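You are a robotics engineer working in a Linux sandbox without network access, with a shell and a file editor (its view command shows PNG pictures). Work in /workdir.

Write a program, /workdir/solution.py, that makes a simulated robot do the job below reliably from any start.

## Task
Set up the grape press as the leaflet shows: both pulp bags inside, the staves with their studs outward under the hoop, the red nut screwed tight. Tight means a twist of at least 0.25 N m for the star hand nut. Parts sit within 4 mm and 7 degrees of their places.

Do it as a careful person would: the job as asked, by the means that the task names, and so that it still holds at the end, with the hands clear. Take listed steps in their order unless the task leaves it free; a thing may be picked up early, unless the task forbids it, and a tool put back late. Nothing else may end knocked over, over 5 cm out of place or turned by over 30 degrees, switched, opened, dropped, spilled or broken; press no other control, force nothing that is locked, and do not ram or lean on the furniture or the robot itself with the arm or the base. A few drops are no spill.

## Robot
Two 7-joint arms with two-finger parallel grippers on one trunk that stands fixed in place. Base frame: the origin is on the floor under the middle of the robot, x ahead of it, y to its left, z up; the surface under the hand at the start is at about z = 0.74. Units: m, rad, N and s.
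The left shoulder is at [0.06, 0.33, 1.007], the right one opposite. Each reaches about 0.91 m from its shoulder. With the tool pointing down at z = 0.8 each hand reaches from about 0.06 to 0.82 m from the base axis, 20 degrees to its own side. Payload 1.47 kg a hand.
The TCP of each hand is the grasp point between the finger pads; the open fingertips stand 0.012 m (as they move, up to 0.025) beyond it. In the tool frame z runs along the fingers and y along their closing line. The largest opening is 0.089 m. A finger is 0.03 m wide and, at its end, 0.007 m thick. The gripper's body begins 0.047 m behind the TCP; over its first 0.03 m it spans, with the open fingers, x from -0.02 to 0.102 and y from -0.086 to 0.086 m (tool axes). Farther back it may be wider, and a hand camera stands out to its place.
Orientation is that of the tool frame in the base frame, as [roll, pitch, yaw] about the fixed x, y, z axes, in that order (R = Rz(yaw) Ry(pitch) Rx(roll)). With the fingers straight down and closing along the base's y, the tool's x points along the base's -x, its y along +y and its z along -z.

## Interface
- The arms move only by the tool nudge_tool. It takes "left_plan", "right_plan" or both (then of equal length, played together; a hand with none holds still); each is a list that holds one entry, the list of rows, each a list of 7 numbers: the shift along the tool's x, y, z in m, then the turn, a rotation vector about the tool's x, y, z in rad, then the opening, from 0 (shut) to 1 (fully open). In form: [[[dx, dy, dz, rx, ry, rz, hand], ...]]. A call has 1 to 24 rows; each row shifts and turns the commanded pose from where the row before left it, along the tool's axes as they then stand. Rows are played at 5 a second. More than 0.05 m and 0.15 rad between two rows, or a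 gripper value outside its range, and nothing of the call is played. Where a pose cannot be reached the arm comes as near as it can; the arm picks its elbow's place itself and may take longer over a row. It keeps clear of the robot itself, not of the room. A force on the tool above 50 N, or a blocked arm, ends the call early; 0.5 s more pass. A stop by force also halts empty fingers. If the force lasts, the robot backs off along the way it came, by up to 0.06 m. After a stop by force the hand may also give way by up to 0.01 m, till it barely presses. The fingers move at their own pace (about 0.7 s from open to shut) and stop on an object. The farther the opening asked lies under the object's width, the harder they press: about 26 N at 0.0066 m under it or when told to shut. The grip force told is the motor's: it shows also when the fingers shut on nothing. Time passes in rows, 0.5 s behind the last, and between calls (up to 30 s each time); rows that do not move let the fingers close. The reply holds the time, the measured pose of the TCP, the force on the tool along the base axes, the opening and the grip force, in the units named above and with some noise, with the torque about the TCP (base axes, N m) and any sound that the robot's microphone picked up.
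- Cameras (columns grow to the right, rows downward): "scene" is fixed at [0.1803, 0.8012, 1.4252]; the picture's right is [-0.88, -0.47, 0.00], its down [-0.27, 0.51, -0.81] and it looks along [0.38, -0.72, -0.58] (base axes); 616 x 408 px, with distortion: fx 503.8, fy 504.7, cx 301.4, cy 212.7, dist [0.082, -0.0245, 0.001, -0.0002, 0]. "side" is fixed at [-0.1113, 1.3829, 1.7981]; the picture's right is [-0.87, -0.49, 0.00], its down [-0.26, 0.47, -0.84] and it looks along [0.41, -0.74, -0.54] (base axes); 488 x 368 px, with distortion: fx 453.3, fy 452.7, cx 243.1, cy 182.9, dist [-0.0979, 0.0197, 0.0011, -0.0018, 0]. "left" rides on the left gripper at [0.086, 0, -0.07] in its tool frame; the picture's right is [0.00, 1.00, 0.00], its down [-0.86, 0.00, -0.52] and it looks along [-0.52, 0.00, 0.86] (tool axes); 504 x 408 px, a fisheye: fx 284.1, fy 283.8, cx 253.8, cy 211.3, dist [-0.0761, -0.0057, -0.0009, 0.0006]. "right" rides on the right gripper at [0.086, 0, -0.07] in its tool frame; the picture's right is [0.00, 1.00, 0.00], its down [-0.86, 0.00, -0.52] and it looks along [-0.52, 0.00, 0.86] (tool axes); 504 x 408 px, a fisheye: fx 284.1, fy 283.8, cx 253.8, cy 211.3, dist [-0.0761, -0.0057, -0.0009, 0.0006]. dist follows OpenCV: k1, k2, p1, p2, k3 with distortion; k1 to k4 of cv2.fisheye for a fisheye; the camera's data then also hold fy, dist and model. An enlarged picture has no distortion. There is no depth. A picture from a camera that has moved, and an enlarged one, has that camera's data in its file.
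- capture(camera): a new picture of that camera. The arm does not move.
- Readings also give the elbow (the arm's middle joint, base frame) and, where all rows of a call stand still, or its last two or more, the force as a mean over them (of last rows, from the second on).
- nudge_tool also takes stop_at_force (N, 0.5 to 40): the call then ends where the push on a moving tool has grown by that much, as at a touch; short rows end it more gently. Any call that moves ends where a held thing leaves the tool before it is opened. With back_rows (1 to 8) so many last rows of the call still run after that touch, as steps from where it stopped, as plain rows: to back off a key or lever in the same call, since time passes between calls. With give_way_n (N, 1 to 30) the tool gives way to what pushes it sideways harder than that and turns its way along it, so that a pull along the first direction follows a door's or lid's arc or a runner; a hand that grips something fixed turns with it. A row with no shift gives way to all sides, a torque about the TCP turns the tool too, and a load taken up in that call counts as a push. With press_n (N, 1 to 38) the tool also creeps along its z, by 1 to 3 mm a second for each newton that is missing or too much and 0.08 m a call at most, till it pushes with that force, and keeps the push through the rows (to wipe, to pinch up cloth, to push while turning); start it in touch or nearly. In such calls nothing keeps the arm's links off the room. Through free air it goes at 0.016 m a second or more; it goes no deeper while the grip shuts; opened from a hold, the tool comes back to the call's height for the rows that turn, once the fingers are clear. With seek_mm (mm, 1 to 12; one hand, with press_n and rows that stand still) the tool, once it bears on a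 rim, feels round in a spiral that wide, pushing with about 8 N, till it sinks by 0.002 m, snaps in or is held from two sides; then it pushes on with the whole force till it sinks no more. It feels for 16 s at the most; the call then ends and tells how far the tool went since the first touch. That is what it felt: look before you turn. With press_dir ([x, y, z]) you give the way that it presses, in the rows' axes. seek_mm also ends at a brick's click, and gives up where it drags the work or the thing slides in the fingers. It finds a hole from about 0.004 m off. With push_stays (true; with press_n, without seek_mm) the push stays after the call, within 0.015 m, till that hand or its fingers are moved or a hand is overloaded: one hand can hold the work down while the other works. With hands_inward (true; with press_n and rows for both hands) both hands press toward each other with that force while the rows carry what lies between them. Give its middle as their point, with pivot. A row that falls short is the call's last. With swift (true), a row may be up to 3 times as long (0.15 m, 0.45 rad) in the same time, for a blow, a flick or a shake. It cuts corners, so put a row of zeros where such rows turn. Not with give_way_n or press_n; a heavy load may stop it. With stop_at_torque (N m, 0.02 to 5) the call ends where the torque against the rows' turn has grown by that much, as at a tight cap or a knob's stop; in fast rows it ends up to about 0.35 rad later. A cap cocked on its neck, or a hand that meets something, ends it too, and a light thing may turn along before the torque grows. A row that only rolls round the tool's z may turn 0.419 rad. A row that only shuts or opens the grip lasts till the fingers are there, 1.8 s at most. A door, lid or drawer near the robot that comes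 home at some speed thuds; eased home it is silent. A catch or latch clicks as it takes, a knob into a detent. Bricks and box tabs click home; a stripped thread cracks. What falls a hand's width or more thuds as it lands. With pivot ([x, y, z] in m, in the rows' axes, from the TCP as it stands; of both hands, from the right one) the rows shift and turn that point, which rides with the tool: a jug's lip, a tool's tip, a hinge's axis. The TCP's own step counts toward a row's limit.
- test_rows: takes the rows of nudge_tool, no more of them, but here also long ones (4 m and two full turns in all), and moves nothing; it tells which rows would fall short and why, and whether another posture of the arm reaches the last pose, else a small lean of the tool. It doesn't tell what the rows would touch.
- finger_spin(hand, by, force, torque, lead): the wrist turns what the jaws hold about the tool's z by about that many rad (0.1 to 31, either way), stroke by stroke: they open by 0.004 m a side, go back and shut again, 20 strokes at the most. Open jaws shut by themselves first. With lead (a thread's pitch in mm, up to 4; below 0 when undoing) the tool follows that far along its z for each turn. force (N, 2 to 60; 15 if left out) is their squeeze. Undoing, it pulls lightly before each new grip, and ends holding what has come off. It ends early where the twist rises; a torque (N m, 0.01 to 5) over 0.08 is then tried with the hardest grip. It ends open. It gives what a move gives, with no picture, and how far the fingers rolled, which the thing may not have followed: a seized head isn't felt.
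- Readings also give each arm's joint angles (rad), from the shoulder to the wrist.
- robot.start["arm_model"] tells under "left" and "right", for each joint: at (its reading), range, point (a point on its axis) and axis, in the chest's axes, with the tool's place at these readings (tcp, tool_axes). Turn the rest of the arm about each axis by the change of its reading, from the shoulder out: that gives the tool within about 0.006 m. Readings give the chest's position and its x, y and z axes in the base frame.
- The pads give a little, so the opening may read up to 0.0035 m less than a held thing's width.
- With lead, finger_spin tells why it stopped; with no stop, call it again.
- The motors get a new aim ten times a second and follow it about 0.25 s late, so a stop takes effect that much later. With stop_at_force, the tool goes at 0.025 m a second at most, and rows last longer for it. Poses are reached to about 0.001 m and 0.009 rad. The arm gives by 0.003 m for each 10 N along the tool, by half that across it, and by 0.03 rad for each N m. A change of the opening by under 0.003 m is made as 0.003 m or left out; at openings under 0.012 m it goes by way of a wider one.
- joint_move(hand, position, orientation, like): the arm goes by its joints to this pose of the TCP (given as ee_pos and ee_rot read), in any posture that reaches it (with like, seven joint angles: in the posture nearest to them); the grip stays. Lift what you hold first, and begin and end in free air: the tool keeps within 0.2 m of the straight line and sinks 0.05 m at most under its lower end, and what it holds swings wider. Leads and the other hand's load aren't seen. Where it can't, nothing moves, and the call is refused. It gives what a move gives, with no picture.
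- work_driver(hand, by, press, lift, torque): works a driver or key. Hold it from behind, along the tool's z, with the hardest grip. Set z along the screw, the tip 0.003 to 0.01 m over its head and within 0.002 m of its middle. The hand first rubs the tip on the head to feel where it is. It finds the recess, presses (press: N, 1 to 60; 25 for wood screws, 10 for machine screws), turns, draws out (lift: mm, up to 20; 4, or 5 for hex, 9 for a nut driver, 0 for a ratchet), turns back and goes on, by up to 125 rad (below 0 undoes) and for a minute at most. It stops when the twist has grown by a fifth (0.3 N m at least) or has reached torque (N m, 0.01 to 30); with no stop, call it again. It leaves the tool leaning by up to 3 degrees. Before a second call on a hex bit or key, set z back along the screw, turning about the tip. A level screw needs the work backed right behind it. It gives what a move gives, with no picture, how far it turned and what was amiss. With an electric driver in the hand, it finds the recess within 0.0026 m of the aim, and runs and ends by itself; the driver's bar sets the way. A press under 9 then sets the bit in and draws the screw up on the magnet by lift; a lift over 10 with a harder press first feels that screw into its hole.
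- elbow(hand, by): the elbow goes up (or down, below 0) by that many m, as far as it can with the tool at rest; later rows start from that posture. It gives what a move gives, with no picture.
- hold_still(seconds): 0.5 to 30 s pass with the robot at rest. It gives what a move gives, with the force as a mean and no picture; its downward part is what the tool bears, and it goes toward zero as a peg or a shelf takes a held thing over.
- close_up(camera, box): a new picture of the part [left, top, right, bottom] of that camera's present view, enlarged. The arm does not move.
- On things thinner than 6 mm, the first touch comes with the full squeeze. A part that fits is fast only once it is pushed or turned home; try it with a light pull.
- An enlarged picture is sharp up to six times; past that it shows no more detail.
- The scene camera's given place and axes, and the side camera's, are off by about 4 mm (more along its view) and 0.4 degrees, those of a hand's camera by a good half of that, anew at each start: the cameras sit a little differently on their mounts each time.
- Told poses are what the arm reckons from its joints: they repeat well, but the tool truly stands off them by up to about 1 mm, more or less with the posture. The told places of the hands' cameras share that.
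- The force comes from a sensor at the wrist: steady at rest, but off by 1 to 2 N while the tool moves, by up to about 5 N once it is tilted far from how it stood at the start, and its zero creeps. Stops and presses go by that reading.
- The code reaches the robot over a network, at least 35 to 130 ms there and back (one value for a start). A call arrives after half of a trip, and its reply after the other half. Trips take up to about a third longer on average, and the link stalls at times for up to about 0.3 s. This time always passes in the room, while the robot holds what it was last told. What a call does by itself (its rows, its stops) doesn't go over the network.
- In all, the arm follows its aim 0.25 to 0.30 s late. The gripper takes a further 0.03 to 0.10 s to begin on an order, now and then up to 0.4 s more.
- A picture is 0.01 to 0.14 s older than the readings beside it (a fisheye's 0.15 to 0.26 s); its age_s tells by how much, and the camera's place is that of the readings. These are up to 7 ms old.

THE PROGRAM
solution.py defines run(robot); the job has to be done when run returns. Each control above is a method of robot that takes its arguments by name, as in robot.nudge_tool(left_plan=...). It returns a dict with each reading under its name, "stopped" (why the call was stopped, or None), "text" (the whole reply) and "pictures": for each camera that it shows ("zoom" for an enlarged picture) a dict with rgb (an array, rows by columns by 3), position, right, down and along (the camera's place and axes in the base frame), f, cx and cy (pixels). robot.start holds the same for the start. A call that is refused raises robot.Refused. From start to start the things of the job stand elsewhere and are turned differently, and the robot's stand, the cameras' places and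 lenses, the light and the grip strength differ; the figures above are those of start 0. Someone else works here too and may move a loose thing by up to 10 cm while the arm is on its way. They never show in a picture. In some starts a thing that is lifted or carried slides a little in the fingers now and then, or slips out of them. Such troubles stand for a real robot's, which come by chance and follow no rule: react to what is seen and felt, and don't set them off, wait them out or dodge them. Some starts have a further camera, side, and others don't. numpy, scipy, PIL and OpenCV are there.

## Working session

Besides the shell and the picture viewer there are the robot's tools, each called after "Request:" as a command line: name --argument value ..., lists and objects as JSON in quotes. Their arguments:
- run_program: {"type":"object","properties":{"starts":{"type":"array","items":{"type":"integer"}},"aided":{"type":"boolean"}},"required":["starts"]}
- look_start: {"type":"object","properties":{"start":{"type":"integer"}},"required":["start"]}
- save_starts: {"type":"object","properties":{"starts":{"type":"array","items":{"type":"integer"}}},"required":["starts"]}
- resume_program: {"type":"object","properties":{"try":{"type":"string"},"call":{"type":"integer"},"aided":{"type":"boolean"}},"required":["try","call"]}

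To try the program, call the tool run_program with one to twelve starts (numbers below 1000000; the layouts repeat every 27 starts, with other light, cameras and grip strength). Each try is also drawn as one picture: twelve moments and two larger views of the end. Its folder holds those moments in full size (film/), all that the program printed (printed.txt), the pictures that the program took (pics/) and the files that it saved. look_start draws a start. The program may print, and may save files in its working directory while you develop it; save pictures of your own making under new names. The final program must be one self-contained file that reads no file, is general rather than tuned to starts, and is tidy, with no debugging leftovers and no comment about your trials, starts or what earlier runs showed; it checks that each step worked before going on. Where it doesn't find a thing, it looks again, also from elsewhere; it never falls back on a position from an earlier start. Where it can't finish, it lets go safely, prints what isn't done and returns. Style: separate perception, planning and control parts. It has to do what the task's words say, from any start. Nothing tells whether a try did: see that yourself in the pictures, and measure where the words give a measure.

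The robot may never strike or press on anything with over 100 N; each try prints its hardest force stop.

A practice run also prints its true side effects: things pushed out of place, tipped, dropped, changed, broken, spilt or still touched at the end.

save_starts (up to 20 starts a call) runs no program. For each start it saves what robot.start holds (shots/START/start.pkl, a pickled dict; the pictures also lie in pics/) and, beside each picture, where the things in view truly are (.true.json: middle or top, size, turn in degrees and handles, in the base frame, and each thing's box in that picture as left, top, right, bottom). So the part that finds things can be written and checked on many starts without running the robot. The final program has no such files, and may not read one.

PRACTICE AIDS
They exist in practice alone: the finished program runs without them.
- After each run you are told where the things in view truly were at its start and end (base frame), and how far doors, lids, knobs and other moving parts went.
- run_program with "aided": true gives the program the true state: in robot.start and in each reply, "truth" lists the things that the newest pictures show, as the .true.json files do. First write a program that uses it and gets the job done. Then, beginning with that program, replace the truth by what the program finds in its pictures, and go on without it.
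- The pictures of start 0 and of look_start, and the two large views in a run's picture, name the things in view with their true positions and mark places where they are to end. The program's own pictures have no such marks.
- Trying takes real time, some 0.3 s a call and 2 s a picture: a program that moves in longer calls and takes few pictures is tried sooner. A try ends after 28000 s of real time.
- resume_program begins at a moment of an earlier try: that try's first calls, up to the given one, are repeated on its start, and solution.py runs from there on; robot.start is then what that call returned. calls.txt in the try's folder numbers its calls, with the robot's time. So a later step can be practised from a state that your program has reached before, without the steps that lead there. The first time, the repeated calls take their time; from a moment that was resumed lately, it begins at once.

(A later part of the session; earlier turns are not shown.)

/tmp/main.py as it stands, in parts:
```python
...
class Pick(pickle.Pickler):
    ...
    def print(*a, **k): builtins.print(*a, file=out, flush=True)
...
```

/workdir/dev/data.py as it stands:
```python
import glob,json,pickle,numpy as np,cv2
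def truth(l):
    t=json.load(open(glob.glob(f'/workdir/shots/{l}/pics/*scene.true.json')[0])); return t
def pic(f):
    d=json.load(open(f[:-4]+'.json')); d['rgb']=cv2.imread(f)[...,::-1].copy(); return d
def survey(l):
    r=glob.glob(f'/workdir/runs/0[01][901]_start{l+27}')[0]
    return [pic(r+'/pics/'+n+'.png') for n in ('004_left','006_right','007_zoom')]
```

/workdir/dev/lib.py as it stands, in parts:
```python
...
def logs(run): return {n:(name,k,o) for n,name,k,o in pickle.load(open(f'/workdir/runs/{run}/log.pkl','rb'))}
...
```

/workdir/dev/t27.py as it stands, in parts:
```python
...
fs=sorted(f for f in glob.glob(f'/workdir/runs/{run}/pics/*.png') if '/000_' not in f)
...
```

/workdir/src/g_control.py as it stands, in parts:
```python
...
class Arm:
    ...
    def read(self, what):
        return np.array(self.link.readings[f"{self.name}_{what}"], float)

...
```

```bash
cd /workdir && cat src/b_kit.py src/e_plan.py && cat dev/m_k.py dev/harness.py
```

```text
# ======================================================================================
# The kit: sizes of the parts, and the places that the leaflet gives them
# ======================================================================================
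# The press frame lies on the mat under the spindle. The spout points along its -x and
# the rib runs along its y. A part's frame lies in the middle of its underside.

TABLE_Z = 0.74
BOARD_THICKNESS = 0.012
MAT_Z = TABLE_Z + BOARD_THICKNESS
BOARD_X, BOARD_Y = (-0.120, 0.180), (-0.395, 0.395)
TABLE_X, TABLE_Y = (-0.42, 0.34), (-0.62, 0.62)

PAN_RADIUS, PAN_RIM_INSIDE, PAN_HEIGHT, PAN_FLOOR = 0.0935, 0.089, 0.040, 0.026
SOCKET_RADIUS, SOCKET_HALF_DEPTH, SOCKET_HALF_WIDTH, RING_OUTSIDE = 0.0605, 0.0056, 0.0131, 0.069
SOCKET_DEPTH = PAN_HEIGHT - PAN_FLOOR
SPINDLE_RADIUS, SPINDLE_TOP = 0.006, 0.158
SOCKET_STEPS = ([60, 30, 0, -30, -60, -90], [90, 120, 150, 180, 210, 240])

STAVE_THICKNESS, STAVE_WIDTH, STAVE_HEIGHT, STUD_HEIGHT = 0.010, 0.025, 0.095, 0.063
RACK_X, RACK_Y = (-0.075, -0.020, 0.035), (0.155, 0.210, 0.265, 0.320)
RACK_HEIGHT = 0.015

BAG_THICKNESS, BAG_LENGTH, BAG_HEIGHT, BAG_BEVEL = 0.040, 0.096, 0.055, 0.007
BAG_FROM_SPINDLE = 0.029

HOOP_RADIUS, HOOP_THICKNESS, HOOP_BAND, HOOP_ON_BARS = 0.0685, 0.0016, 0.0125, 0.008
HANDLE_RADIUS, HANDLE_WIDTH, HANDLE_TOP = 0.0888, 0.018, 0.036
PLATE_RADIUS, PLATE_DISC, HUB_RADIUS, PLATE_HEIGHT, HOLE_RADIUS = 0.052, 0.012, 0.021, 0.047, 0.0076
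WASHER_RADIUS, WASHER_HEIGHT = 0.017, 0.012
NUT_RADIUS, NUT_HEIGHT, WING_RADIUS, WING_THICKNESS, WING_BOTTOM = 0.0149, 0.025, 0.0278, 0.0072, 0.009
WING_MIDDLE, WING_ROUNDING, NUT_TORQUE, THREAD_PITCH = 0.0168, 0.0022, 0.25, 0.002


def socket_pose(press, azimuth):
    """Where a stave stands in its socket; the stave's x is the way its stud points."""
    return press @ spin(z=azimuth * DEG) @ shift(SOCKET_RADIUS, 0, PAN_FLOOR)


def pocket_pose(press, side):
    """Where a bag stands, beyond the rib (side 0) or before it (1); its x is toward its round side."""
    return press @ spin(z=side * np.pi) @ shift(BAG_FROM_SPINDLE, 0, PAN_FLOOR)


def seat_height(kind):
    """How high above the mat a part's underside ends."""
    plate = PAN_FLOOR + BAG_HEIGHT
    return {"hoop": PAN_FLOOR + STUD_HEIGHT + 0.004, "plate": plate, "washer": plate + PLATE_HEIGHT,
            "nut": plate + PLATE_HEIGHT + WASHER_HEIGHT}[kind]


def bag_corners(scale, z):
    """The outline of a bag at one height: a half round with blunt ends."""
    arc = circle(0.0484, z, 48)
    arc = arc[arc[:, 0] > 0.012] - (BAG_FROM_SPINDLE, 0, 0)
    ends = [[x, side * y, z] for side in (1, -1) for x, y in ((-0.0194, 0.0436), (-0.0154, 0.0464))]
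    return np.vstack([arc, ends]) * (scale, scale, 1)


def rounded(solid, radius):
    """Points on a box with rounded edges."""
    core = np.array(list(itertools.product((1, -1), repeat=3))) * (solid.half - radius)
    ways = unit(np.array([way for way in itertools.product((0, 1), repeat=3) if any(way)], float))
    return place(solid.pose, np.vstack([corner + radius * np.sign(corner) * ways for corner in core]))


def drum(radius, bottom, top):
    return np.vstack([circle(radius, bottom), circle(radius, top)])


def pair(half):
    return -half, half


WINGS = [box(pair(WING_RADIUS), pair(WING_THICKNESS / 2), (WING_BOTTOM, NUT_HEIGHT - 0.0005)).at(spin(z=a))
         for a in (0, np.pi / 2)]

HANDLES = [box(pair(0.0067), pair(HANDLE_WIDTH / 2), (0.001, HANDLE_TOP)).at(shift(y=s * HANDLE_RADIUS)) for s in (1, -1)]

SOLIDS = {
    "stave": [box(pair(STAVE_THICKNESS / 2), pair(STAVE_WIDTH / 2), (0, STAVE_HEIGHT)),
              box((0, 0.013), pair(0.004), (STUD_HEIGHT - 0.004, STUD_HEIGHT + 0.004))],
    "bag": [box((-0.02, x), pair(y), (0, BAG_HEIGHT))
            for x, y in ((-0.008, 0.048), (0.004, 0.040), (0.013, 0.031), (0.020, 0.018))],
    "hoop": [box((HOOP_RADIUS - 0.002, HOOP_RADIUS + 0.002), pair(0.019), (0, HOOP_BAND)).at(spin(z=k * 30 * DEG))
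             for k in range(12)]
    + HANDLES,
    "plate": [cylinder(PLATE_RADIUS, 0, PLATE_DISC), cylinder(HUB_RADIUS, 0, PLATE_HEIGHT)],
    "washer": [cylinder(WASHER_RADIUS, 0, WASHER_HEIGHT)],
    "nut": [cylinder(NUT_RADIUS, 0, NUT_HEIGHT)] + WINGS,
}

PIECES = {
    "pan": [drum(PAN_RADIUS, 0.012, PAN_HEIGHT)],
    "stave": [s.surface(1.0) for s in SOLIDS["stave"]],
    "bag": [np.vstack([bag_corners(0.9, 0.0005), bag_corners(1, BAG_BEVEL),
                       bag_corners(1, BAG_HEIGHT - BAG_BEVEL), bag_corners(0.9, BAG_HEIGHT - 0.0005)])],
    "hoop": [s.surface(1.0) for s in SOLIDS["hoop"]],
    "plate": [drum(PLATE_RADIUS, 0, PLATE_DISC), drum(HUB_RADIUS, 0, PLATE_HEIGHT)],
    "washer": [drum(WASHER_RADIUS, 0, WASHER_HEIGHT)],
    "nut": [drum(NUT_RADIUS, 0, NUT_HEIGHT)] + [rounded(wing, WING_ROUNDING) for wing in WINGS],
}
CORNERS = {kind: np.vstack(pieces) for kind, pieces in PIECES.items()}


class Part:
    """A loose part and where it is believed to be."""

    def __init__(self, kind, pose):
        self.kind, self.pose = kind, pose
        self.is_placed, self.is_disturbed = False, False
        self.missed_from = []  # tool poses at which the fingers did not get it
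        self.cloth = np.zeros((0, 3))  # places beside it that a cloth may fill

    def solids(self):
        return [s.at(self.pose) for s in SOLIDS[self.kind]]

    def corners(self):
        return place(self.pose, CORNERS[self.kind])

    def radius(self):
        return norm(self.corners() - self.middle(), axis=1).max()

    def middle(self):
        return place(self.pose, [0, 0, CORNERS[self.kind][:, 2].max() / 2])


BASKET = cylinder(SOCKET_RADIUS + 0.004, PAN_HEIGHT + 0.02, PAN_FLOOR + STAVE_HEIGHT)

FIXTURES = {
    "table": [box(pair(2), pair(2), (-0.2, -BOARD_THICKNESS))],
    "board": [box(BOARD_X, BOARD_Y, (-0.02, 0))],
    "leaflet": [box((0, 0.10), (-0.205, 0.230), (0, 0.305)).at(shift(0.198, 0, -BOARD_THICKNESS) @ spin(y=27 * DEG))],
    "pan": [cylinder(PAN_RADIUS, 0, PAN_HEIGHT), box((-0.115, 0), pair(0.008), (0, PAN_FLOOR))],
    "spindle": [cylinder(SPINDLE_RADIUS, 0, SPINDLE_TOP)],
    "holders": [box((x - 0.009, x + 0.009), (y - 0.017, y + 0.017), (0, RACK_HEIGHT)) for x in RACK_X for y in RACK_Y],
    "bars": [box((-0.11, 0.04), (y - 0.006, y + 0.006), (0, HOOP_ON_BARS)) for y in (-0.19, -0.29)],
}


# ======================================================================================
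# Planning
# ======================================================================================

HANDS = ("left", "right")
SIDE = {"left": 1, "right": -1}
SHOULDER = {hand: np.array([0.06, 0.33 * SIDE[hand], 1.007]) for hand in HANDS}
ARM_LENGTH, WRIST_OFFSET, WRIST_TO_TCP = 0.649, 0.076, 0.247
LEAST_SLACK, MOST_SLACK = 0.006, 0.45
MOST_TWIST = 150 * DEG
FULL_GAP = 0.089
CAMERA_ON_TOOL = np.array([0.086, 0.0, -0.07])
SIGHT_ANGLE = 25 * DEG  # a line of sight this far off the tool's z passes the fingers
CLEAR_Z = MAT_Z + SPINDLE_TOP + 0.022  # what is carried across stays above this


def slack(hand, tool):
    """How much farther the arm could stretch at this pose."""
    axis = tool[:3, 2]
    to_wrist = tool[:3, 3] - WRIST_TO_TCP * axis - SHOULDER[hand]
    along = to_wrist @ axis
    return ARM_LENGTH - np.hypot(along, norm(to_wrist - along * axis) - WRIST_OFFSET)


def outward(hand, position):
    return bearing(position - SHOULDER[hand])


def twist_of(hand, tool):
    """How far the camera's side is turned from pointing away from the shoulder: the last joint's angle."""
    return wrap(lean_and_heading(tool)[1] - outward(hand, tool[:3, 3]))


def reachable(hand, tool):
    return LEAST_SLACK <= slack(hand, tool) <= MOST_SLACK and abs(twist_of(hand, tool)) <= MOST_TWIST


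def swivel(hand, tool, elbow):
    """How far the elbow has swung aside from its highest place."""
    to_wrist = unit(tool[:3, 3] - WRIST_TO_TCP * tool[:3, 2] - SHOULDER[hand])
    aside = unit(np.cross(UP, to_wrist))
    return np.arctan2((elbow - SHOULDER[hand]) @ aside, (elbow - SHOULDER[hand]) @ np.cross(to_wrist, aside))


def posture(hand, tool):
    """Joint angles near the elbow-up posture for this pose."""
    mirror = -SIDE[hand]
    return [mirror * outward(hand, tool[:3, 3]), 0.0, 0.0, 1.7, 0.0, 1.2, -mirror * twist_of(hand, tool)]


def within_reach(hand, tool, wanted=0.012, about=None):
    """The pose, leant outward or inward as far as the arm needs to reach it."""
    away = spin(z=outward(hand, tool[:3, 3]))[:3, 0]
    for _ in range(120):
        spare = slack(hand, tool)
        if wanted <= spare <= MOST_SLACK:
            break
        tool = turned(tool, np.cross(away, UP) * np.sign(wanted - spare) * 0.5 * DEG, about)
    return tool


def fingertip(gap):
    """How far the fingertips stand beyond the TCP at this gap."""
    return np.sqrt(0.055 ** 2 - (gap / 2 - 0.009) ** 2) - 0.030


def gripper_solids(gap):
    tip, inside = fingertip(gap), gap / 2
    finger = [box(pair(0.0155), (inside, inside + 0.007), (tip - 0.009, tip)),
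              box(pair(0.0155), (inside, inside + 0.012), (tip - 0.038, tip - 0.009)),
              box(pair(0.0155), (inside, inside + 0.024), (tip - 0.070, tip - 0.038)),
              box(pair(0.009), (inside, inside + 0.041), (-0.085, tip - 0.055))]
    return finger + [part.at(spin(z=np.pi)) for part in finger] + [
        box(pair(0.031), pair(0.05), (-0.08, -0.047)), box(pair(0.036), pair(0.05), (-0.12, -0.08)),
        box(pair(0.045), pair(0.05), (-0.25, -0.12)), box((-0.058, 0), pair(0.03), (-0.12, -0.076)),
        box((0.071, 0.112), pair(0.017), (-0.10, -0.061)), box((0, 0.08), pair(0.017), (-0.13, -0.085))]


GRIPPER_POINTS = {}


def gripper_points(gap):
    key = round(gap / 0.002)
    if key not in GRIPPER_POINTS:
        GRIPPER_POINTS[key] = np.vstack([s.surface(0.006 if s.half.max() < 0.02 else 0.012)
                                         for s in gripper_solids(key * 0.002)])
    return GRIPPER_POINTS[key]


def room(tool, gap, solids, back=(0.0,), direction=None):
    """How clear of the solids the gripper stays at this pose and so far back along a direction."""
    direction = -tool[:3, 2] if direction is None else direction
    points = place(tool, gripper_points(gap))
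    return min(clearance(points + distance * direction, solids) for distance in back)


def route(hand, start, goal, hanging):
    """Three legs from pose to pose: up, across and down. `hanging` are the points, in the
    tool frame, that must pass over the press. Where the arm is too short, the tool leans."""
    def raised(tool):
        return moved(tool, max(CLEAR_Z - place(tool, hanging)[:, 2].min(), 0) * UP)

    def leg(a, b, step=0.042):
        (lean_a, _), (lean_b, _) = lean_and_heading(a), lean_and_heading(b)
        twist_a, twist_b = twist_of(hand, a), twist_of(hand, b)
        count = int(max(norm(b[:3, 3] - a[:3, 3]) / step, norm(turn_of(inverse(a) @ b)) / 0.13,
                        abs(twist_b - twist_a) / 0.125) + 0.98)
        poses = []
        for t in np.arange(1, count + 1) / max(count, 1):
            position = a[:3, 3] + t * (b[:3, 3] - a[:3, 3])
            level = tool_pose(position, outward(hand, position) + twist_a + t * (twist_b - twist_a))
            poses.append(within_reach(hand, turned(level, lean_a + t * (lean_b - lean_a)), wanted))
        return poses

    wanted = max(min(0.012, slack(hand, start), slack(hand, goal)) - 0.0005, 0.002)
    return [leg(start, raised(start)), leg(raised(start), raised(goal)), leg(raised(goal), goal, 0.018)[:-1] + [goal]]


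def other_hand(hand):
    return HANDS[1 - HANDS.index(hand)]


def nearer_hand(point):
    return min(HANDS, key=lambda hand: norm(point - SHOULDER[hand]))


def view_pose(hand, target, distance, solids, twist=0.0, pitch=SIGHT_ANGLE, sideways=0.0):
    """A tool pose from which the hand's camera looks at the target, clear of the solids."""
    heading = outward(hand, target)
    axes = turned(tool_pose((0, 0, 0), heading + twist, pitch), spin(z=heading)[:3, 0] * sideways)
    sight = place(axes, [-np.sin(SIGHT_ANGLE), 0, np.cos(SIGHT_ANGLE)])
    for farther in np.arange(0, 0.2, 0.02):
        tool = moved(axes, target - (distance + farther) * sight - place(axes, CAMERA_ON_TOOL))
        tool = within_reach(hand, tool, 0.02, target)
        if room(tool, FULL_GAP, solids, (0, 0.04, 0.08), UP) > 0.018:
            break
    return tool

# stress test: deliberate drops on the way; the nut is not screwed
RNG = np.random.default_rng(0)
PLAN = {}
_take, _travel = Job.take, Arm.travel
def take(self, part, way):
    ok = _take(self, part, way)
    arm = self.arms[way.hand]
    arm.doom = ok and PLAN[part.kind] > 0 and RNG.random() < (0.4 if part.kind == 'stave' else 0.9)
    arm.job = None
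    return ok
def travel(self, goal, rest=False):
    if self.held is not None and getattr(self, 'doom', False):
        self.doom = False; kind = self.held.kind; PLAN[kind] -= 1
        hanging = np.vstack([gripper_points(self.gap), place(inverse(self.grasp), CORNERS[kind])])
        up, across, down = route(self.name, self.aim, goal, hanging)
        path = up + up[-1:] + across + across[-1:]
        k = len(up) + 1 + int(RNG.uniform(0.15, 1.0) * (len(across) + 1))
        rows = self.rows_to(path[:k + 2], LONGEST_STEP)[:72]
        for row, _ in rows[max(len(rows) - 3, 0):]: row[6] = min((self.gap + 0.02) / FULL_GAP, 1)
        while rows:
            now, rows = rows[:24][-24:], rows[24:]
            self.link.call("nudge_tool", **{f"{self.name}_plan": [[row for row, _ in now]]})
        self.aim = self.pose; self.open_to(self.gap)
        part = self.let_go(); print("DROP", kind, part.pose[:3, 3].round(3))
        self.link.call("hold_still", seconds=1.0); self.link.call("capture", camera="scene")
        raise Setback("dropped " + kind)
    return _travel(self, goal, rest)
Job.take, Arm.travel = take, travel
def screw_on(self):
    nut, = self.loose("nut")
    arm, start = self.fetch(nut, seats("nut", self.press, []))
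    self.hover(arm, start, SPINDLE_TOP); nut.is_placed = True
Job.screw_on = screw_on
def main(robot):
    global RNG
    job = Job(robot); job.survey(); checkpoint(job, 'survey')
    RNG = np.random.default_rng(int(job.press[1, 3] * 1e6) % 100000)
    PLAN.update(bag=3, stave=5, hoop=2, plate=2, washer=3, nut=3)
    for kind in ORDER:
        for _ in range(3):
            try: job.set_all(kind); break
            except (Trouble, robot.Refused) as e:
                job.log("TROUBLE", repr(e)); checkpoint(job, 'trouble'); robot.capture(camera='scene')
                try: job.put_away()
                except Trouble: return
                bad = next((p for p in job.loose(kind) if p.is_disturbed or tilt_of(p.pose) > 0.2), job.loose(kind)[0])
                bad.is_placed = True
        checkpoint(job, kind)
    print("END")


import pickle, time, traceback
np.set_printoptions(suppress=True, linewidth=200)
class Rec:
    def __init__(s, robot):
        s.r = robot; s.start = robot.start; s.Refused = robot.Refused; s.count = 0; s.logs = []; s.real = {}
    def __getattr__(s, name):
        if name.startswith('__'): raise AttributeError(name)
        def f(**k):
            t = time.time(); out = getattr(s.r, name)(**k); s.count += 1
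            s.real[name] = s.real.get(name, 0) + time.time() - t
            s.logs.append((s.count, name, k, {a: b for a, b in out.items() if a != 'pictures'})); return out
        return f
def checkpoint(job, tag):
    r, rd = job.link.robot, job.link.readings
    job.link.robot = None; job.link.readings = {a: b for a, b in rd.items() if a != 'pictures'}
    def plain(o):
        return o
    with open(f'state_{r.count}.pkl', 'wb') as f: Pick(f).dump((r.count, job))
    job.link.robot, job.link.readings = r, rd
    print(f'== checkpoint {tag} call {r.count} t {rd["time_s"]}')
class Pick(pickle.Pickler):
    def reducer_override(s, o):
        if isinstance(o, type) and globals().get(o.__name__) is o and o.__name__ in OURS: return (str.upper, ('@' + o.__name__,))
        if type(o).__name__ in OURS: return (dict, (), None, None, iter([('__cls__', type(o).__name__), ('vars', vars(o))]))
        return NotImplemented
OURS = ('Job', 'Link', 'Arm', 'Part', 'Solid', 'Camera', 'View')
def revive(o, memo):
    if id(o) in memo: return memo[id(o)]
    if isinstance(o, dict) and '__cls__' in o:
        n = object.__new__(globals()[o['__cls__']]); memo[id(o)] = n
        for k, v in o['vars'].items(): setattr(n, k, revive(v, memo))
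        return n
    if isinstance(o, dict): return {k: revive(v, memo) for k, v in o.items()}
    if isinstance(o, list): return [revive(v, memo) for v in o]
    if isinstance(o, tuple): return tuple(revive(v, memo) for v in o)
    return o
def restore(path, rec):
    count, raw = pickle.load(open(path, 'rb')); job = revive(raw, {})
    if rec is not None: job.link.robot = rec; job.link.readings = rec.start; rec.count = count
    return job
def run(robot):
    global print
    import builtins
    out = open('dbg.txt', 'w')
    def print(*a, **k): builtins.print(*a, file=out, flush=True)
    rec = Rec(robot); t = time.time()
    try: main(rec)
    except Exception: print(traceback.format_exc())
    builtins.print(''.join(l[:160] for l in open('dbg.txt').readlines()[-2:]))
    print('real', round(time.time() - t), {k: round(v) for k, v in rec.real.items()})
    pickle.dump(rec.logs, open('log.pkl', 'wb'))
def truths(job):
    t = job.link.readings.get('truth') or []
    return t if isinstance(t, list) else t['things']
def report(job, part):
    T = [t for t in truths(job) if part.kind in t['name']]
    if T:
        c = part.middle() + (0.004 * part.pose[:3, 0] if part.kind == 'stave' else 0)
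        t = min(T, key=lambda t: norm(c - t['centre'])); print('   TRUTH err', ((c - t['centre']) * 1000).round(1), 'tilt', t.get('tilt'), 'yaw', t.get('yaw'))
def finish(job, robot, survey=False, kinds=("bag", "stave", "hoop", "plate", "washer", "nut")):
    try:
        if survey: job.survey(); checkpoint(job, 'survey')
        for kind in kinds: job.set_all(kind); checkpoint(job, kind)
    except (Trouble, robot.Refused) as e:
        print(traceback.format_exc()); checkpoint(job, 'trouble')
        for a in job.arms.values(): a.glance()
        robot.capture(camera='scene'); print('TROUBLE', repr(e)); return
    job.withdraw(); print('ALL DONE', kinds)
```

```bash
cd /workdir && ls runs | tail -8; ls runs/035_start101/state_* | tr '\n' ' '; echo; cat dev/t32.py dev/t27.py; cat dev/lib.py | head -60; grep -n "DROP\|TROUBLE" runs/035_start*/dbg.txt | cut -c1-170
```

```text
033_start89
033_start93
034_start100
034_start121
034_start40
035_start101
035_start104
035_start70
runs/035_start101/state_1056.pkl runs/035_start101/state_1057.pkl runs/035_start101/state_170.pkl runs/035_start101/state_24.pkl runs/035_start101/state_285.pkl runs/035_start101/state_299.pkl runs/035_start101/state_323.pkl runs/035_start101/state_332.pkl runs/035_start101/state_38.pkl runs/035_start101/state_402.pkl runs/035_start101/state_411.pkl runs/035_start101/state_423.pkl runs/035_start101/state_432.pkl runs/035_start101/state_501.pkl runs/035_start101/state_518.pkl runs/035_start101/state_533.pkl runs/035_start101/state_542.pkl runs/035_start101/state_577.pkl runs/035_start101/state_58.pkl runs/035_start101/state_592.pkl runs/035_start101/state_607.pkl runs/035_start101/state_620.pkl runs/035_start101/state_634.pkl runs/035_start101/state_691.pkl runs/035_start101/state_694.pkl runs/035_start101/state_712.pkl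 runs/035_start101/state_742.pkl runs/035_start101/state_752.pkl runs/035_start101/state_762.pkl runs/035_start101/state_765.pkl runs/035_start101/state_775.pkl runs/035_start101/state_776.pkl runs/035_start101/state_78.pkl runs/035_start101/state_786.pkl runs/035_start101/state_789.pkl runs/035_start101/state_884.pkl runs/035_start101/state_885.pkl runs/035_start101/state_898.pkl 
exec(open('/workdir/dev/lib.py').read())
import time
def chain(job,b,G,n=5):
    r=[]; t0=time.time()
    for k in range(n):
        w=plan_exact(b,G,job.solids(b))
        if w: r.append('E'); break
        w=job.first_move(b,G,plan_staging) or job.first_move(b,G,plan_push)
        if not w: r.append('NONE'); break
        p,w=w; tool=p.pose@w.grasp.taking
        if w.track: r.append(f'PUSH c{w.cost:.1f}')
        else: r.append(f'{p.kind} {w.hand[0]} c{w.cost:.1f} w{w.grasp.width*1000:.0f} g{w.grasp.gap*1000:.0f} lean{np.arccos(min(1,-tool[2,2]))/DEG:.0f}>{np.arccos(min(1,-(w.goal@w.grasp.holding)[2,2]))/DEG:.0f} roll{roll_of(w.grasp)/DEG:.0f} tilt{tilt_of(w.goal)/DEG:.0f}')
        p.pose=w.goal
        if w.taker: r.append('TAKER'); b.pose=plan_leaving('bag',other_hand(w.hand),w.taker[0],job.press,G,job.solids(b))
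    return f'{time.time()-t0:.0f}s '+' | '.join(r)
if __name__=='__main__':
    J=state('033_start89',420); nut,=J.loose('nut'); print(chain(J,nut,seats('nut',J.press,[])))
    J=state('032_start104',136); w,=J.loose('washer'); print(chain(J,w,seats('washer',J.press,[])))
exec(open('/workdir/dev/lib.py').read())
# usage: t27.py RUN n1 n2 ...  (call numbers; scene or zoom or capture)
run=sys.argv[1]; L=logs(run)
ns=[n for n,v in L.items() if v[0] in('capture','close_up')]
fs=sorted(f for f in glob.glob(f'/workdir/runs/{run}/pics/*.png') if '/000_' not in f)
M=dict(zip(ns,fs[-len(ns):]))
if len(sys.argv)==2: print({n:os.path.basename(f)[4:-4] for n,f in M.items()}); sys.exit()
ims=[]
for n in sys.argv[2:]:
    i=cv2.imread(M[int(n)]); cv2.putText(i,n,(5,20),0,0.7,(0,255,0),2); ims.append(i)
sheet(ims,3,size=520)
import sys,glob,os; sys.path.insert(0,'/workdir/dev')
from data import *
for f in sorted(glob.glob('/workdir/src/[a-y]_*.py'))+['/workdir/dev/harness.py']: exec(compile(open(f).read(),f,'exec'))
def dots(view,pts,col=(0,255,0),im=None,sc=1):
    if im is None: im=cv2.resize(np.ascontiguousarray(view.rgb[...,::-1].clip(0,255).astype(np.uint8)),None,fx=sc,fy=sc,interpolation=cv2.INTER_CUBIC)
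    for u in view.project(np.asarray(pts)[:,:3]):
        if abs(u).max()<3000: cv2.circle(im,(int(((u[0]+.5)*sc-.5)*16),int(((u[1]+.5)*sc-.5)*16)),14,col,-1,cv2.LINE_AA,4)
    return im
def sheet(ims,cols,out='/workdir/v/a.png',size=None):
    if size: ims=[cv2.resize(i,None,fx=size/max(i.shape[:2]),fy=size/max(i.shape[:2]),interpolation=cv2.INTER_AREA) for i in ims]
    H=max(i.shape[0] for i in ims);W=max(i.shape[1] for i in ims); M=np.zeros((-(-len(ims)//cols)*H,cols*W,3),np.uint8)
    for k,x in enumerate(ims): M[k//cols*H:k//cols*H+x.shape[0],k%cols*W:k%cols*W+x.shape[1]]=x
    cv2.imwrite(out,M)
def logs(run): return {n:(name,k,o) for n,name,k,o in pickle.load(open(f'/workdir/runs/{run}/log.pkl','rb'))}
def state(run,n): return restore(f'/workdir/runs/{run}/state_{n}.pkl',None)
def zooms(run,what='close_up'):
    ns=[n for n,v in logs(run).items() if v[0]==what]
    fs=sorted(glob.glob(f'/workdir/runs/{run}/pics/*_zoom.png')) if what=='close_up' else sorted(f for f in glob.glob(f'/workdir/runs/{run}/pics/*.png') if f.endswith(('left.png','right.png')) and '/000_' not in f)
    return dict(zip(ns,fs[-len(ns):]))
def viewof(run,n,J,L=None):
    L=L or logs(run); a=J.arms[L[n][1]['camera']]; return View(pic(zooms(run,L[n][0])[n]),a.mount_error,a.cast)
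runs/035_start101/dbg.txt:15:DROP bag [0.542 0.05  0.931]
runs/035_start101/dbg.txt:25:DROP bag [ 0.466 -0.01   0.95 ]
runs/035_start101/dbg.txt:34:DROP bag [ 0.479 -0.015  0.967]
runs/035_start101/dbg.txt:175:DROP stave [ 0.646 -0.041  0.931]
runs/035_start101/dbg.txt:218:DROP stave [0.643 0.034 0.935]
runs/035_start101/dbg.txt:229:[1229s #423] TROUBLE Trouble('the stave lies where no hand can take it')
runs/035_start101/dbg.txt:236:DROP stave [0.597 0.113 0.932]
runs/035_start101/dbg.txt:295:DROP stave [ 0.601 -0.045  0.932]
runs/035_start101/dbg.txt:311:DROP stave [0.566 0.053 0.932]
runs/035_start101/dbg.txt:324:[1777s #592] TROUBLE Trouble('the stave lies where no hand can take it')
runs/035_start101/dbg.txt:385:DROP hoop [ 0.652 -0.07   0.929]
runs/035_start101/dbg.txt:393:DROP hoop [ 0.465 -0.075  0.937]
runs/035_start101/dbg.txt:420:DROP plate [ 0.699 -0.134  0.931]
runs/035_start101/dbg.txt:426:[2179s #775] TROUBLE Trouble('the plate lies where no hand can take it')
runs/035_start101/dbg.txt:434:DROP washer [ 0.694 -0.139  0.933]
runs/035_start101/dbg.txt:443:[2357s #884] TROUBLE Trouble('the washer is not to be found')
runs/035_start101/dbg.txt:452:DROP nut [ 0.708 -0.26   0.938]
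runs/035_start101/dbg.txt:549:[2719s #1056] TROUBLE Trouble('the nut does not stay in the fingers')
runs/035_start104/dbg.txt:15:DROP bag [0.616 0.117 0.934]
runs/035_start104/dbg.txt:26:DROP bag [0.601 0.127 0.955]
runs/035_start104/dbg.txt:252:DROP bag [ 0.464 -0.074  0.93 ]
runs/035_start104/dbg.txt:296:[1527s #481] TROUBLE Trouble('the stave lies where no hand can take it')
runs/035_start104/dbg.txt:455:[2352s #697] TROUBLE Trouble('the stave does not stay in the fingers')
runs/035_start104/dbg.txt:494:DROP stave [0.624 0.112 0.936]
runs/035_start104/dbg.txt:562:DROP stave [0.618 0.048 0.933]
runs/035_start104/dbg.txt:574:DROP stave [0.475 0.049 0.93 ]
runs/035_start104/dbg.txt:595:DROP stave [ 0.733 -0.014  0.934]
runs/035_start104/dbg.txt:630:DROP stave [0.717 0.022 0.932]
runs/035_start104/dbg.txt:766:[4447s #1253] TROUBLE Trouble('the stave does not stay in the fingers')
runs/035_start104/dbg.txt:775:DROP hoop [ 0.63  -0.133  0.931]
runs/035_start104/dbg.txt:785:DROP hoop [ 0.653 -0.013  0.932]
runs/035_start104/dbg.txt:811:DROP plate [ 0.651 -0.013  0.931]
runs/035_start104/dbg.txt:817:[4641s #1350] TROUBLE Trouble('the plate lies where no hand can take it')
runs/035_start104/dbg.txt:824:DROP washer [ 0.584 -0.135  0.933]
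runs/035_start104/dbg.txt:828:[4799s #1439] TROUBLE Trouble('the washer is not to be found')
runs/035_start104/dbg.txt:836:DROP nut [ 0.562 -0.124  0.933]
runs/035_start104/dbg.txt:852:DROP nut [ 0.618 -0.001  0.93 ]
runs/035_start104/dbg.txt:871:DROP nut [ 0.652 -0.013  0.932]
runs/035_start104/dbg.txt:985:[5538s #1743] TROUBLE Trouble('the nut does not stay in the fingers')
runs/035_start70/dbg.txt:15:DROP bag [0.502 0.094 0.932]
runs/035_start70/dbg.txt:27:DROP bag [0.395 0.121 0.934]
runs/035_start70/dbg.txt:42:DROP bag [0.611 0.132 0.932]
runs/035_start70/dbg.txt:110:DROP stave [0.67  0.159 0.932]
runs/035_start70/dbg.txt:124:DROP stave [0.541 0.124 0.953]
runs/035_start70/dbg.txt:155:DROP stave [0.688 0.081 0.933]
runs/035_start70/dbg.txt:167:DROP stave [0.599 0.111 0.957]
runs/035_start70/dbg.txt:186:DROP stave [0.506 0.148 0.943]
runs/035_start70/dbg.txt:313:DROP hoop [0.648 0.091 0.932]
runs/035_start70/dbg.txt:326:DROP hoop [0.441 0.07  0.932]
runs/035_start70/dbg.txt:351:[1797s #780] TROUBLE Trouble('the hoop lies where no hand can take it')
runs/035_start70/dbg.txt:360:DROP plate [0.677 0.099 0.932]
runs/035_start70/dbg.txt:366:[1866s #807] TROUBLE Trouble('the plate lies where no hand can take it')
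runs/035_start70/dbg.txt:374:DROP washer [0.653 0.131 0.933]
runs/035_start70/dbg.txt:381:[2017s #904] TROUBLE Trouble('the washer is not to be found')
runs/035_start70/dbg.txt:389:DROP nut [0.484 0.009 0.932]
runs/035_start70/dbg.txt:400:DROP nut [0.439 0.078 0.932]
runs/035_start70/dbg.txt:452:[2348s #1120] TROUBLE Trouble('the nut is not to be found')
```

```bash
cd /workdir && for r in 101 70 104; do python3 dev/t27.py 035_start$r | tr ',' '\n' | grep scene | tr '\n' ' '; echo; done; sed -n 210,232p runs/035_start101/dbg.txt | cut -c1-190; sed -n 305,326p runs/035_start101/dbg.txt | cut -c1-190
```

```text
 38: 'scene'  58: 'scene'  78: 'scene'  241: '_scene'  256: 'scene'  485: 'scene'  568: 'scene'  589: 'scene'  593: 'scene'  668: 'scene'  699: 'scene'  715: 'scene'  794: 'scene'  807: 'scene'  843: 'scene'  856: 'scene'  866: 'scene'  996: 'scene'  1013: 'scene' 
 37: 'scene'  81: 'scene'  94: '_scene'  334: '_scene'  358: 'scene'  637: 'scene'  658: 'scene'  690: 'scene'  706: 'scene'  723: 'scene'  812: 'scene'  832: 'scene'  944: 'scene'  962: 'scene'  979: 'scene'  990: 'scene'  1099: 'scene'  1107: 'scene' 
 37: 'scene'  156: '_scene'  255: 'scene'  331: '_scene'  344: '_scene'  365: '_scene'  411: '_scene'  435: '_scene'  451: '_scene'  614: '_scene'  630: '_scene'  654: '_scene'  707: '_scene'  969: '_scene'  1327: 'scene'  1388: 'scene'  1539: 'scene'  1575: 'scene'  1655: 'scene'  1675: 'scene'  1713: 'scene' 
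[1160s #399] probe [-0.6 -0.8 -4.5] [ 0.5 -0.8 -0.3]
[1163s #400] home [ -0.8  -0.5 -15.3] [ 1.1 -0.6  0.4]
== checkpoint stave 4 call 402 t 1165.6
[1166s #402] stave for 30
[1166s #402] take stave left cost 1.6 w 0.01 0.027 roll 0 lean [7, 16] to [ 0.705 -0.042  0.792] 0
   settle [0.2 0.5] 0.8
   stud [np.float64(0.37), np.float64(-0.25), np.float64(-0.29), np.float64(-0.05)]
   grip stave 0.01 28.2 [ 0.9 -0.6 -0.3]
DROP stave [0.643 0.034 0.935]
[1185s #411] SETBACK dropped stave
== checkpoint setback call 411 t 1184.6
[1185s #411] stave for 30
   settle [-0.6  0.5] 0.87
   boxes 260 [(np.float64(0.73), [694.0, 22.0, 756.0], np.True_), (np.float64(0.73), [694.0, 22.0, 757.0], np.True_), (np.float64(0.43), [575.0, 109.0, 756.0], np.False_), (np.float64(0.42),
   stud [np.float64(-0.53), np.float64(-0.76), np.float64(0.09), np.float64(-0.66)]
[1197s #417] found stave [0.6942 0.0223 0.7564] tilt 89 stud [-0.03 -0.25  0.97]
   boxes 125 [(np.float64(0.61), [694.0, 22.0, 757.0], np.True_), (np.float64(0.57), [694.0, 22.0, 758.0], np.True_), (np.float64(0.4), [695.0, 23.0, 766.0], np.True_), (np.float64(0.24), [6
   stud [np.float64(-0.67), np.float64(-0.41), np.float64(-0.52), np.float64(0.46)]
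[1229s #423] found stave [0.6939 0.0222 0.7566] tilt 89 stud [-0.02  0.02  1.  ]
[1229s #423] TROUBLE Trouble('the stave lies where no hand can take it')
== checkpoint trouble call 423 t 1229.3
[1229s #424] stave for -90
[1229s #424] take stave left cost 1.6 w 0.01 0.027 roll 0 lean [16, 16] to [ 0.654 -0.134  0.792] 0
[1660s #564] found stave [0.6027 0.0917 0.7633] tilt 82 stud [-0.08  0.13 -0.99]
   boxes 179 [(np.float64(0.89), [602.0, 91.0, 764.0], np.True_), (np.float64(0.81), [603.0, 92.0, 763.0], np.True_), (np.float64(0.79), [602.0, 92.0, 764.0], np.True_), (np.float64(0.64), [
   stud [np.float64(0.01), np.float64(-0.34), np.float64(-0.15), np.float64(-0.43)]
[1698s #570] found stave [0.6024 0.0912 0.7636] tilt 81 stud [ 0.03  0.15 -0.99]
[1698s #570] take stave left cost 7.6 w 0.025 0.044 roll 0 lean [36, 45] to [0.465 0.103 0.74 ] 0
   grip stave 0.0252 28.0 [ 0.9 -1.   0.1]
DROP stave [0.566 0.053 0.932]
[1730s #577] SETBACK dropped stave
== checkpoint setback call 577 t 1729.9
[1730s #577] stave for -90
   elbow 0 40 14 1.699999999999818 [0.5 0.3 0. ]
   elbow 0 33 33 2.7999999999999545 [ 0.5  0.1 -0.3]
   boxes 226 [(np.float64(0.76), [607.0, 173.0, 764.0], np.True_), (np.float64(0.57), [608.0, 172.0, 760.0], np.True_), (np.float64(0.44), [574.0, 161.0, 758.0], np.True_), (np.float64(0.44)
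   stud [np.float64(-0.24), np.float64(-0.48), np.float64(-0.18), np.float64(-0.45)]
[1744s #585] found stave [0.6069 0.1726 0.7643] tilt 91 stud [ 0.63 -0.02 -0.78]
   elbow 0 -30 -15 2.900000000000091 [ 0.2 -0.6 -0.3]
   boxes 166 [(np.float64(0.91), [607.0, 173.0, 764.0], np.True_), (np.float64(0.65), [607.0, 173.0, 760.0], np.True_), (np.float64(0.45), [608.0, 171.0, 769.0], np.True_), (np.float64(0.44)
   stud [np.float64(-0.22), np.float64(-0.43), np.float64(-0.13), np.float64(-0.34)]
[1777s #592] found stave [0.6071 0.1729 0.7638] tilt 89 stud [ 0.63 -0.01 -0.77]
[1777s #592] TROUBLE Trouble('the stave lies where no hand can take it')
== checkpoint trouble call 592 t 1776.9
[1777s #593] stave for 150
```

```bash
cd /workdir && ls runs/035_start101/pics/*.png | wc -l; ls runs/035_start101/pics/*.png | head -8; ls runs/035_start101/pics/*.png | tail -4; python3 - <<'E'
exec(open('/workdir/dev/lib.py').read())
L=logs('035_start101'); ns=[n for n,v in L.items() if v[0] in('capture','close_up')]; print(len(ns))
E
```

```text
352
runs/035_start101/pics/000_left.png
runs/035_start101/pics/000_right.png
runs/035_start101/pics/000_scene.png
runs/035_start101/pics/000_side.png
runs/035_start101/pics/007_left.png
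runs/035_start101/pics/008_right.png
runs/035_start101/pics/009_left.png
runs/035_start101/pics/010_right.png
runs/035_start101/pics/988_right.png
runs/035_start101/pics/989_zoom.png
runs/035_start101/pics/991_zoom.png
runs/035_start101/pics/994_zoom.png
348
```

```bash
cd /workdir && python3 - <<'E'
s=open('dev/t27.py').read()
s=s.replace("if '/000_' not in f)","if '/000_' not in f); fs.sort(key=lambda f:int(os.path.basename(f).split('_')[0]))")
open('dev/t27.py','w').write(s)
s=open('dev/lib.py').read()
s=s.replace("    return dict(zip(ns,fs[-len(ns):]))","    fs.sort(key=lambda f:int(os.path.basename(f).split('_')[0]))\n    return dict(zip(ns,fs[-len(ns):]))")
open('dev/lib.py','w').write(s)
E
for r in 101 70 104; do python3 dev/t27.py 035_start$r | tr ',' '\n' | grep scene | tr -d "'" | sed 's/: scene//' | tr '\n' ' '; echo; done; python3 dev/t27.py 035_start101 | tr ',' '\n' | awk -F: '$1>410 && $1<425 || $1>577 && $1<595 || $1>763 && $1<900' | tr -d "'" | tr '\n' ' '
```

```text
 38  58  78  102  332  411  424  432  542  577  593  694  712  765  776  789  885  898  1057: _scene} 
 37  81  116  309  328  385  404  440  648  673  781  796  808  822  905  918  958: _scene  1121: _scene} 
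 37  99  400  482  698  739  857  876  912  1008: _scene  1254: _scene  1269: _scene  1287: _scene  1340: _scene  1351: _scene  1364: _scene  1440: _scene  1454: _scene  1484: _scene  1528: _scene  1744: _scene} 
 411: scene  413: zoom  415: zoom  417: zoom  419: zoom  421: zoom  423: zoom  424: scene  580: zoom  582: zoom  585: zoom  587: zoom  589: zoom  592: zoom  593: scene  765: scene  767: right  768: zoom  770: zoom  772: right  773: zoom  775: zoom  776: scene  778: right  779: zoom  781: zoom  783: zoom  789: scene  791: right  792: zoom  794: zoom  796: right  797: zoom  799: zoom  801: right  802: zoom  804: zoom  806: right  807: zoom  809: zoom  811: right  813: right  819: left  820: right  823: right  824: zoom  826: zoom  828: right  829: zoom  831: zoom  833: right  834: zoom  836: zoom  838: right  839: zoom  841: zoom  843: right  844: zoom  846: zoom  848: right  849: zoom  852: zoom  855: left  856: zoom  858: zoom  860: left  861: zoom  863: zoom  866: right  867: zoom  869: zoom  871: right  872: zoom  874: zoom  876: right  877: zoom  879: zoom  881: right  882: zoom  884: zoom  885: scene  887: right  888: zoom  890: zoom  892: zoom  898: scene 
```

```bash
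cd /workdir && python3 dev/t27.py 035_start101 421 589 768 775 776 797; sed -n 418,446p runs/035_start101/dbg.txt | cut -c1-150
```

```text
   grip plate 0.0407 28.0 [0.3 1.3 0.7]
== checkpoint fetched plate call 762 t 2156.2
DROP plate [ 0.699 -0.134  0.931]
[2160s #765] SETBACK dropped plate
== checkpoint setback call 765 t 2160.3
[2163s #767]   elsewhere plate 0.071 [ 0.662 -0.073  0.834]
   recognise plate [ 0.6536 -0.0737  0.7898] yaw 60.2 tilt 0.8 mis 0.47
   recognise plate [ 0.6652 -0.0781  0.7945] yaw 0.6 tilt 15.0 mis 0.76
[2179s #775] TROUBLE Trouble('the plate lies where no hand can take it')
== checkpoint trouble call 775 t 2178.8
== checkpoint plate call 776 t 2178.8
   recognise washer [ 0.8172 -0.3383  0.7521] yaw -2.1 tilt 0.0 mis 0.0
[2216s #781] take washer right cost 0.9 w 0.034 0.054 roll 0 lean [16, 16] to [ 0.653 -0.073  0.88 ] 0
   again washer [ 0.3 -0.   0. ] [ 0.  0. -0.] mis 0.02
   grip washer 0.0333 27.7 [-0.1  2.3  1.1]
== checkpoint fetched washer call 786 t 2226.8
DROP washer [ 0.694 -0.139  0.933]
[2232s #789] SETBACK dropped washer
== checkpoint setback call 789 t 2232.1
[2234s #791]   elsewhere washer 0.066 [ 0.705 -0.204  0.752]
   recognise washer [ 0.7194 -0.1975  0.876 ] yaw -8.3 tilt 38.9 mis 1.68
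[2240s #796]   elsewhere washer 0.003 [ 0.706 -0.207  0.752]
   recognise washer [ 0.7069 -0.2057  0.7584] yaw 29.6 tilt 21.8 mis 0.07
[2290s #838]   elsewhere washer 0.066 [ 0.677 -0.135  0.874]
   elbow 0 31 16 1.5 [ 0.4  0.2 -0.1]
[2357s #884] TROUBLE Trouble('the washer is not to be found')
== checkpoint trouble call 884 t 2357.3
== checkpoint washer call 885 t 2357.3
   twins [(6, np.float64(0.24), np.float64(-0.2)), (173, np.float64(0.68), np.float64(1.0))]
```

View /workdir/v/a.png

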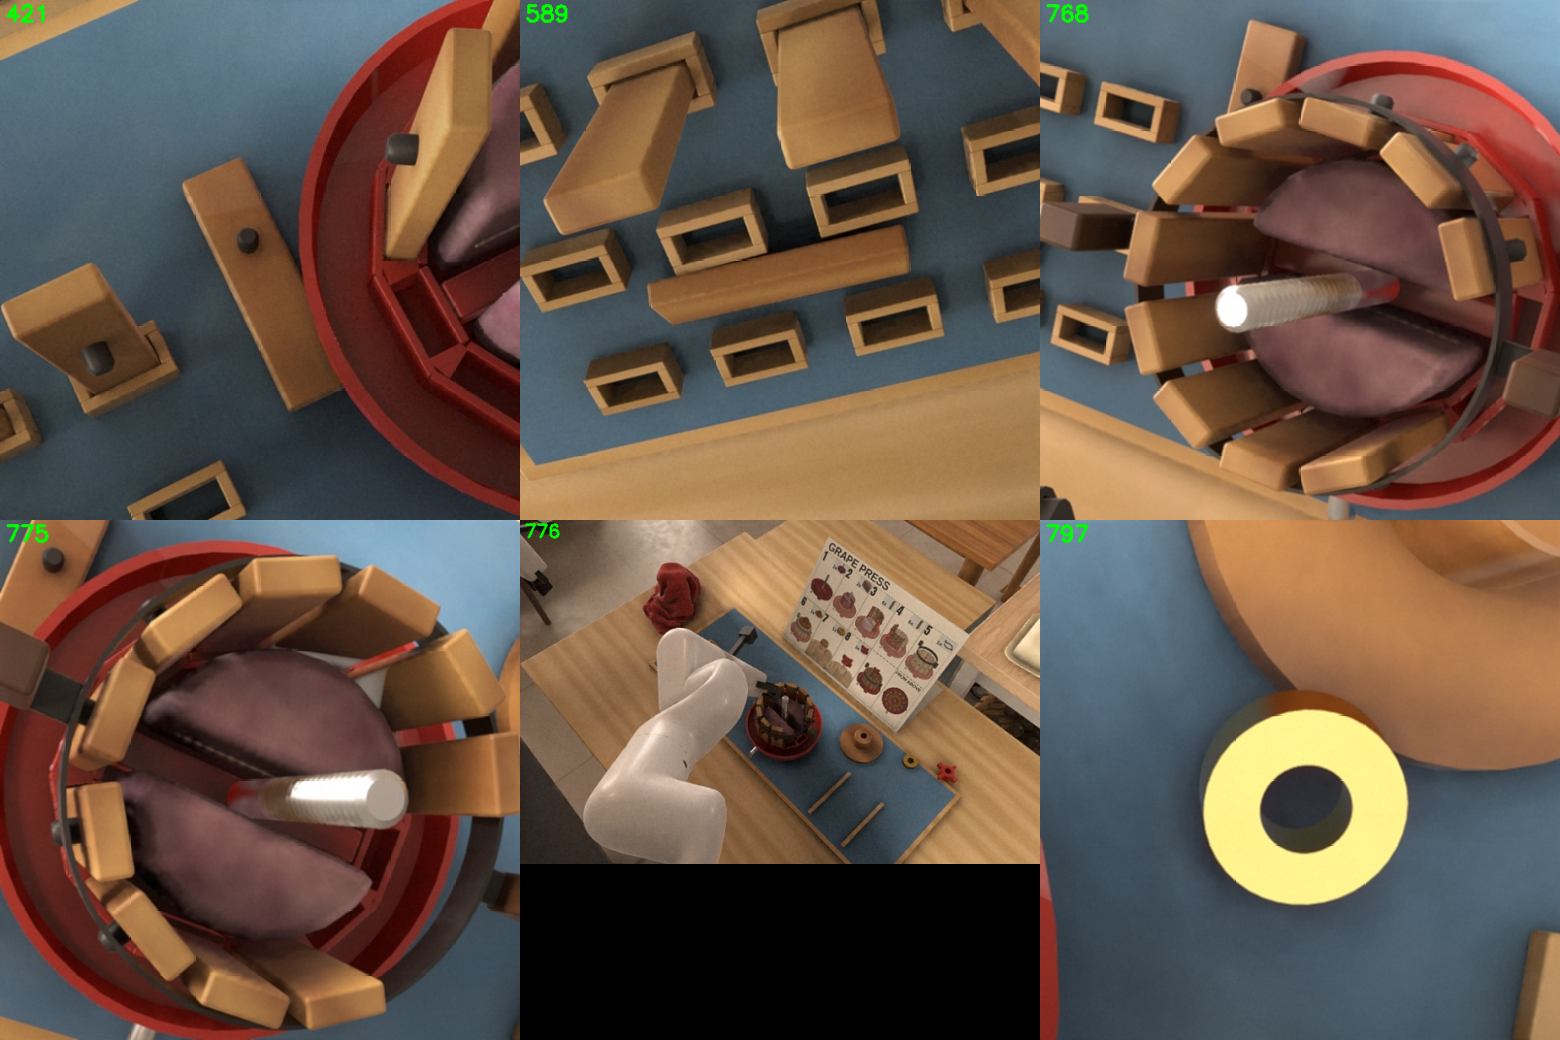

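```bash
cd /workdir && python3 dev/t27.py 035_start101 799 801 802 804 807 809; sed -n 1,200p src/c_see.py | grep -n "def \|class " ; grep -n "class Screen" -A12 src/*.py; grep -n "def blobs" -A22 src/c_see.py; grep -n "def free_rays" -A12 src/c_see.py; grep -n "def unhidden" -A14 src/c_see.py; grep -n "def clearance" -A12 src/a_base.py
```

```text
9:class Camera:
12:    def __init__(self, picture):
21:    def at(self, pose):
26:    def stretch(self, angle):
29:    def project(self, points):
36:    def rays(self, pixels):
45:    def on_level(self, pixels, z):
49:    def shows(self, pixels, border=4):
53:class View(Camera):
56:    def __init__(self, picture, mount_error=np.eye(4), cast=(0.0, 0.0)):
66:    def mask(self, kind):
85:    def sample(self, image, points):
91:def colour_cast(view):
101:def level_grid(frame, xs, ys, z, step):
106:def ring_mean(image, inner, outer):
114:def unhidden(camera, points, solids, margin=0.001, skip=0.004):
130:class Screen(Solid):
134:def covered(view, solids):
143:def blobs(view, kind, ignored=(), least_area=12):
153:def free_rays(view, outline, hiding=(), count=120):
160:def fit_outline(sightings, pieces, pose, spread, rounds=30):
174:    def posed(values):
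177:    def misfit(values):
196:def line_edges(start, end, count, inset=0.12):
src/c_see.py:130:class Screen(Solid):
src/c_see.py-131-    """Stands before other solids and hides them."""
src/c_see.py-132-
src/c_see.py-133-
src/c_see.py-134-def covered(view, solids):
src/c_see.py-135-    """The pixels in which the solids show."""
src/c_see.py-136-    cover = np.zeros(view.size[::-1], np.uint8)
src/c_see.py-137-    for solid in solids:
src/c_see.py-138-        pixels = np.clip(view.project(solid.surface(max(solid.half.max() / 4, 0.004))), -5000, 5000)
src/c_see.py-139-        cv2.fillConvexPoly(cover, cv2.convexHull(pixels.round().astype(np.int32)), int(not isinstance(solid, Screen)))
src/c_see.py-140-    return cover > 0
src/c_see.py-141-
src/c_see.py-142-
143:def blobs(view, kind, ignored=(), least_area=12):
144-    """The pixel outlines of all patches of a kind's colour, the largest first, but for those on some solids."""
145-    size = 3 if view.fisheye is not None and kind in ("washer", "nut") else 5
146-    mask = cv2.medianBlur((view.mask(kind) & ~covered(view, ignored)).astype(np.uint8), size)
147-    mask = cv2.morphologyEx(mask, cv2.MORPH_CLOSE, np.ones((size, size), np.uint8))
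148-    found = cv2.findContours(mask, cv2.RETR_EXTERNAL, cv2.CHAIN_APPROX_NONE)[0]
149-    found = sorted((c for c in found if cv2.contourArea(c) >= least_area), key=cv2.contourArea, reverse=True)
150-    return [c[:, 0].astype(np.float32) for c in found]
151-
152-
153-def free_rays(view, outline, hiding=(), count=120):
154-    """Lines of sight to points of an outline, but for those at the picture's border or behind some solids."""
155-    hidden = cv2.dilate(covered(view, hiding).astype(np.uint8), np.ones((9, 9), np.uint8))
156-    outline = outline[view.shows(outline, 2) & (hidden[tuple(outline[:, ::-1].astype(int).T)] == 0)]
157-    return view.rays(outline[::len(outline) // count + 1])
158-
159-
160-def fit_outline(sightings, pieces, pose, spread, rounds=30):
161-    """Fits a body, made of convex pieces, to lines of sight that graze it, given with their views.
162-
163-    `spread` tells how far the pose may be off, along and about the body's own axes.
164-    Gives the pose and the mean misfit in m.
165-    """
153:def free_rays(view, outline, hiding=(), count=120):
154-    """Lines of sight to points of an outline, but for those at the picture's border or behind some solids."""
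155-    hidden = cv2.dilate(covered(view, hiding).astype(np.uint8), np.ones((9, 9), np.uint8))
156-    outline = outline[view.shows(outline, 2) & (hidden[tuple(outline[:, ::-1].astype(int).T)] == 0)]
157-    return view.rays(outline[::len(outline) // count + 1])
158-
159-
160-def fit_outline(sightings, pieces, pose, spread, rounds=30):
161-    """Fits a body, made of convex pieces, to lines of sight that graze it, given with their views.
162-
163-    `spread` tells how far the pose may be off, along and about the body's own axes.
164-    Gives the pose and the mean misfit in m.
165-    """
114:def unhidden(camera, points, solids, margin=0.001, skip=0.004):
115-    """Which points the camera sees past the solids."""
116-    toward = unit(camera.pose[:3, 3] - points)
117-    steps = np.arange(skip, 0.13, 0.003)
118-    samples = points[:, None] + toward[:, None] * steps[:, None]
119-    free = np.ones(len(points), bool)
120-    for solid in solids:
121-        free[free] = solid.distance(samples[free]).min(1) > margin
122-    return free
123-
124-
125-# ---------------------------------------------------------------------------- outlines
126-
127-OUTLINE_DIRECTIONS = circle(1.0, 0.0, 120)[:, :2]
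128-
152:def clearance(points, solids, far=0.03):
153-    """The least distance from the points to the solids, `far` at most."""
154-    middle = (points.min(0) + points.max(0)) / 2
155-    extent = norm(points.max(0) - middle)
156-    return min([far] + [s.distance(points).min() for s in solids if s.distance(middle) < extent + far])
157-
```

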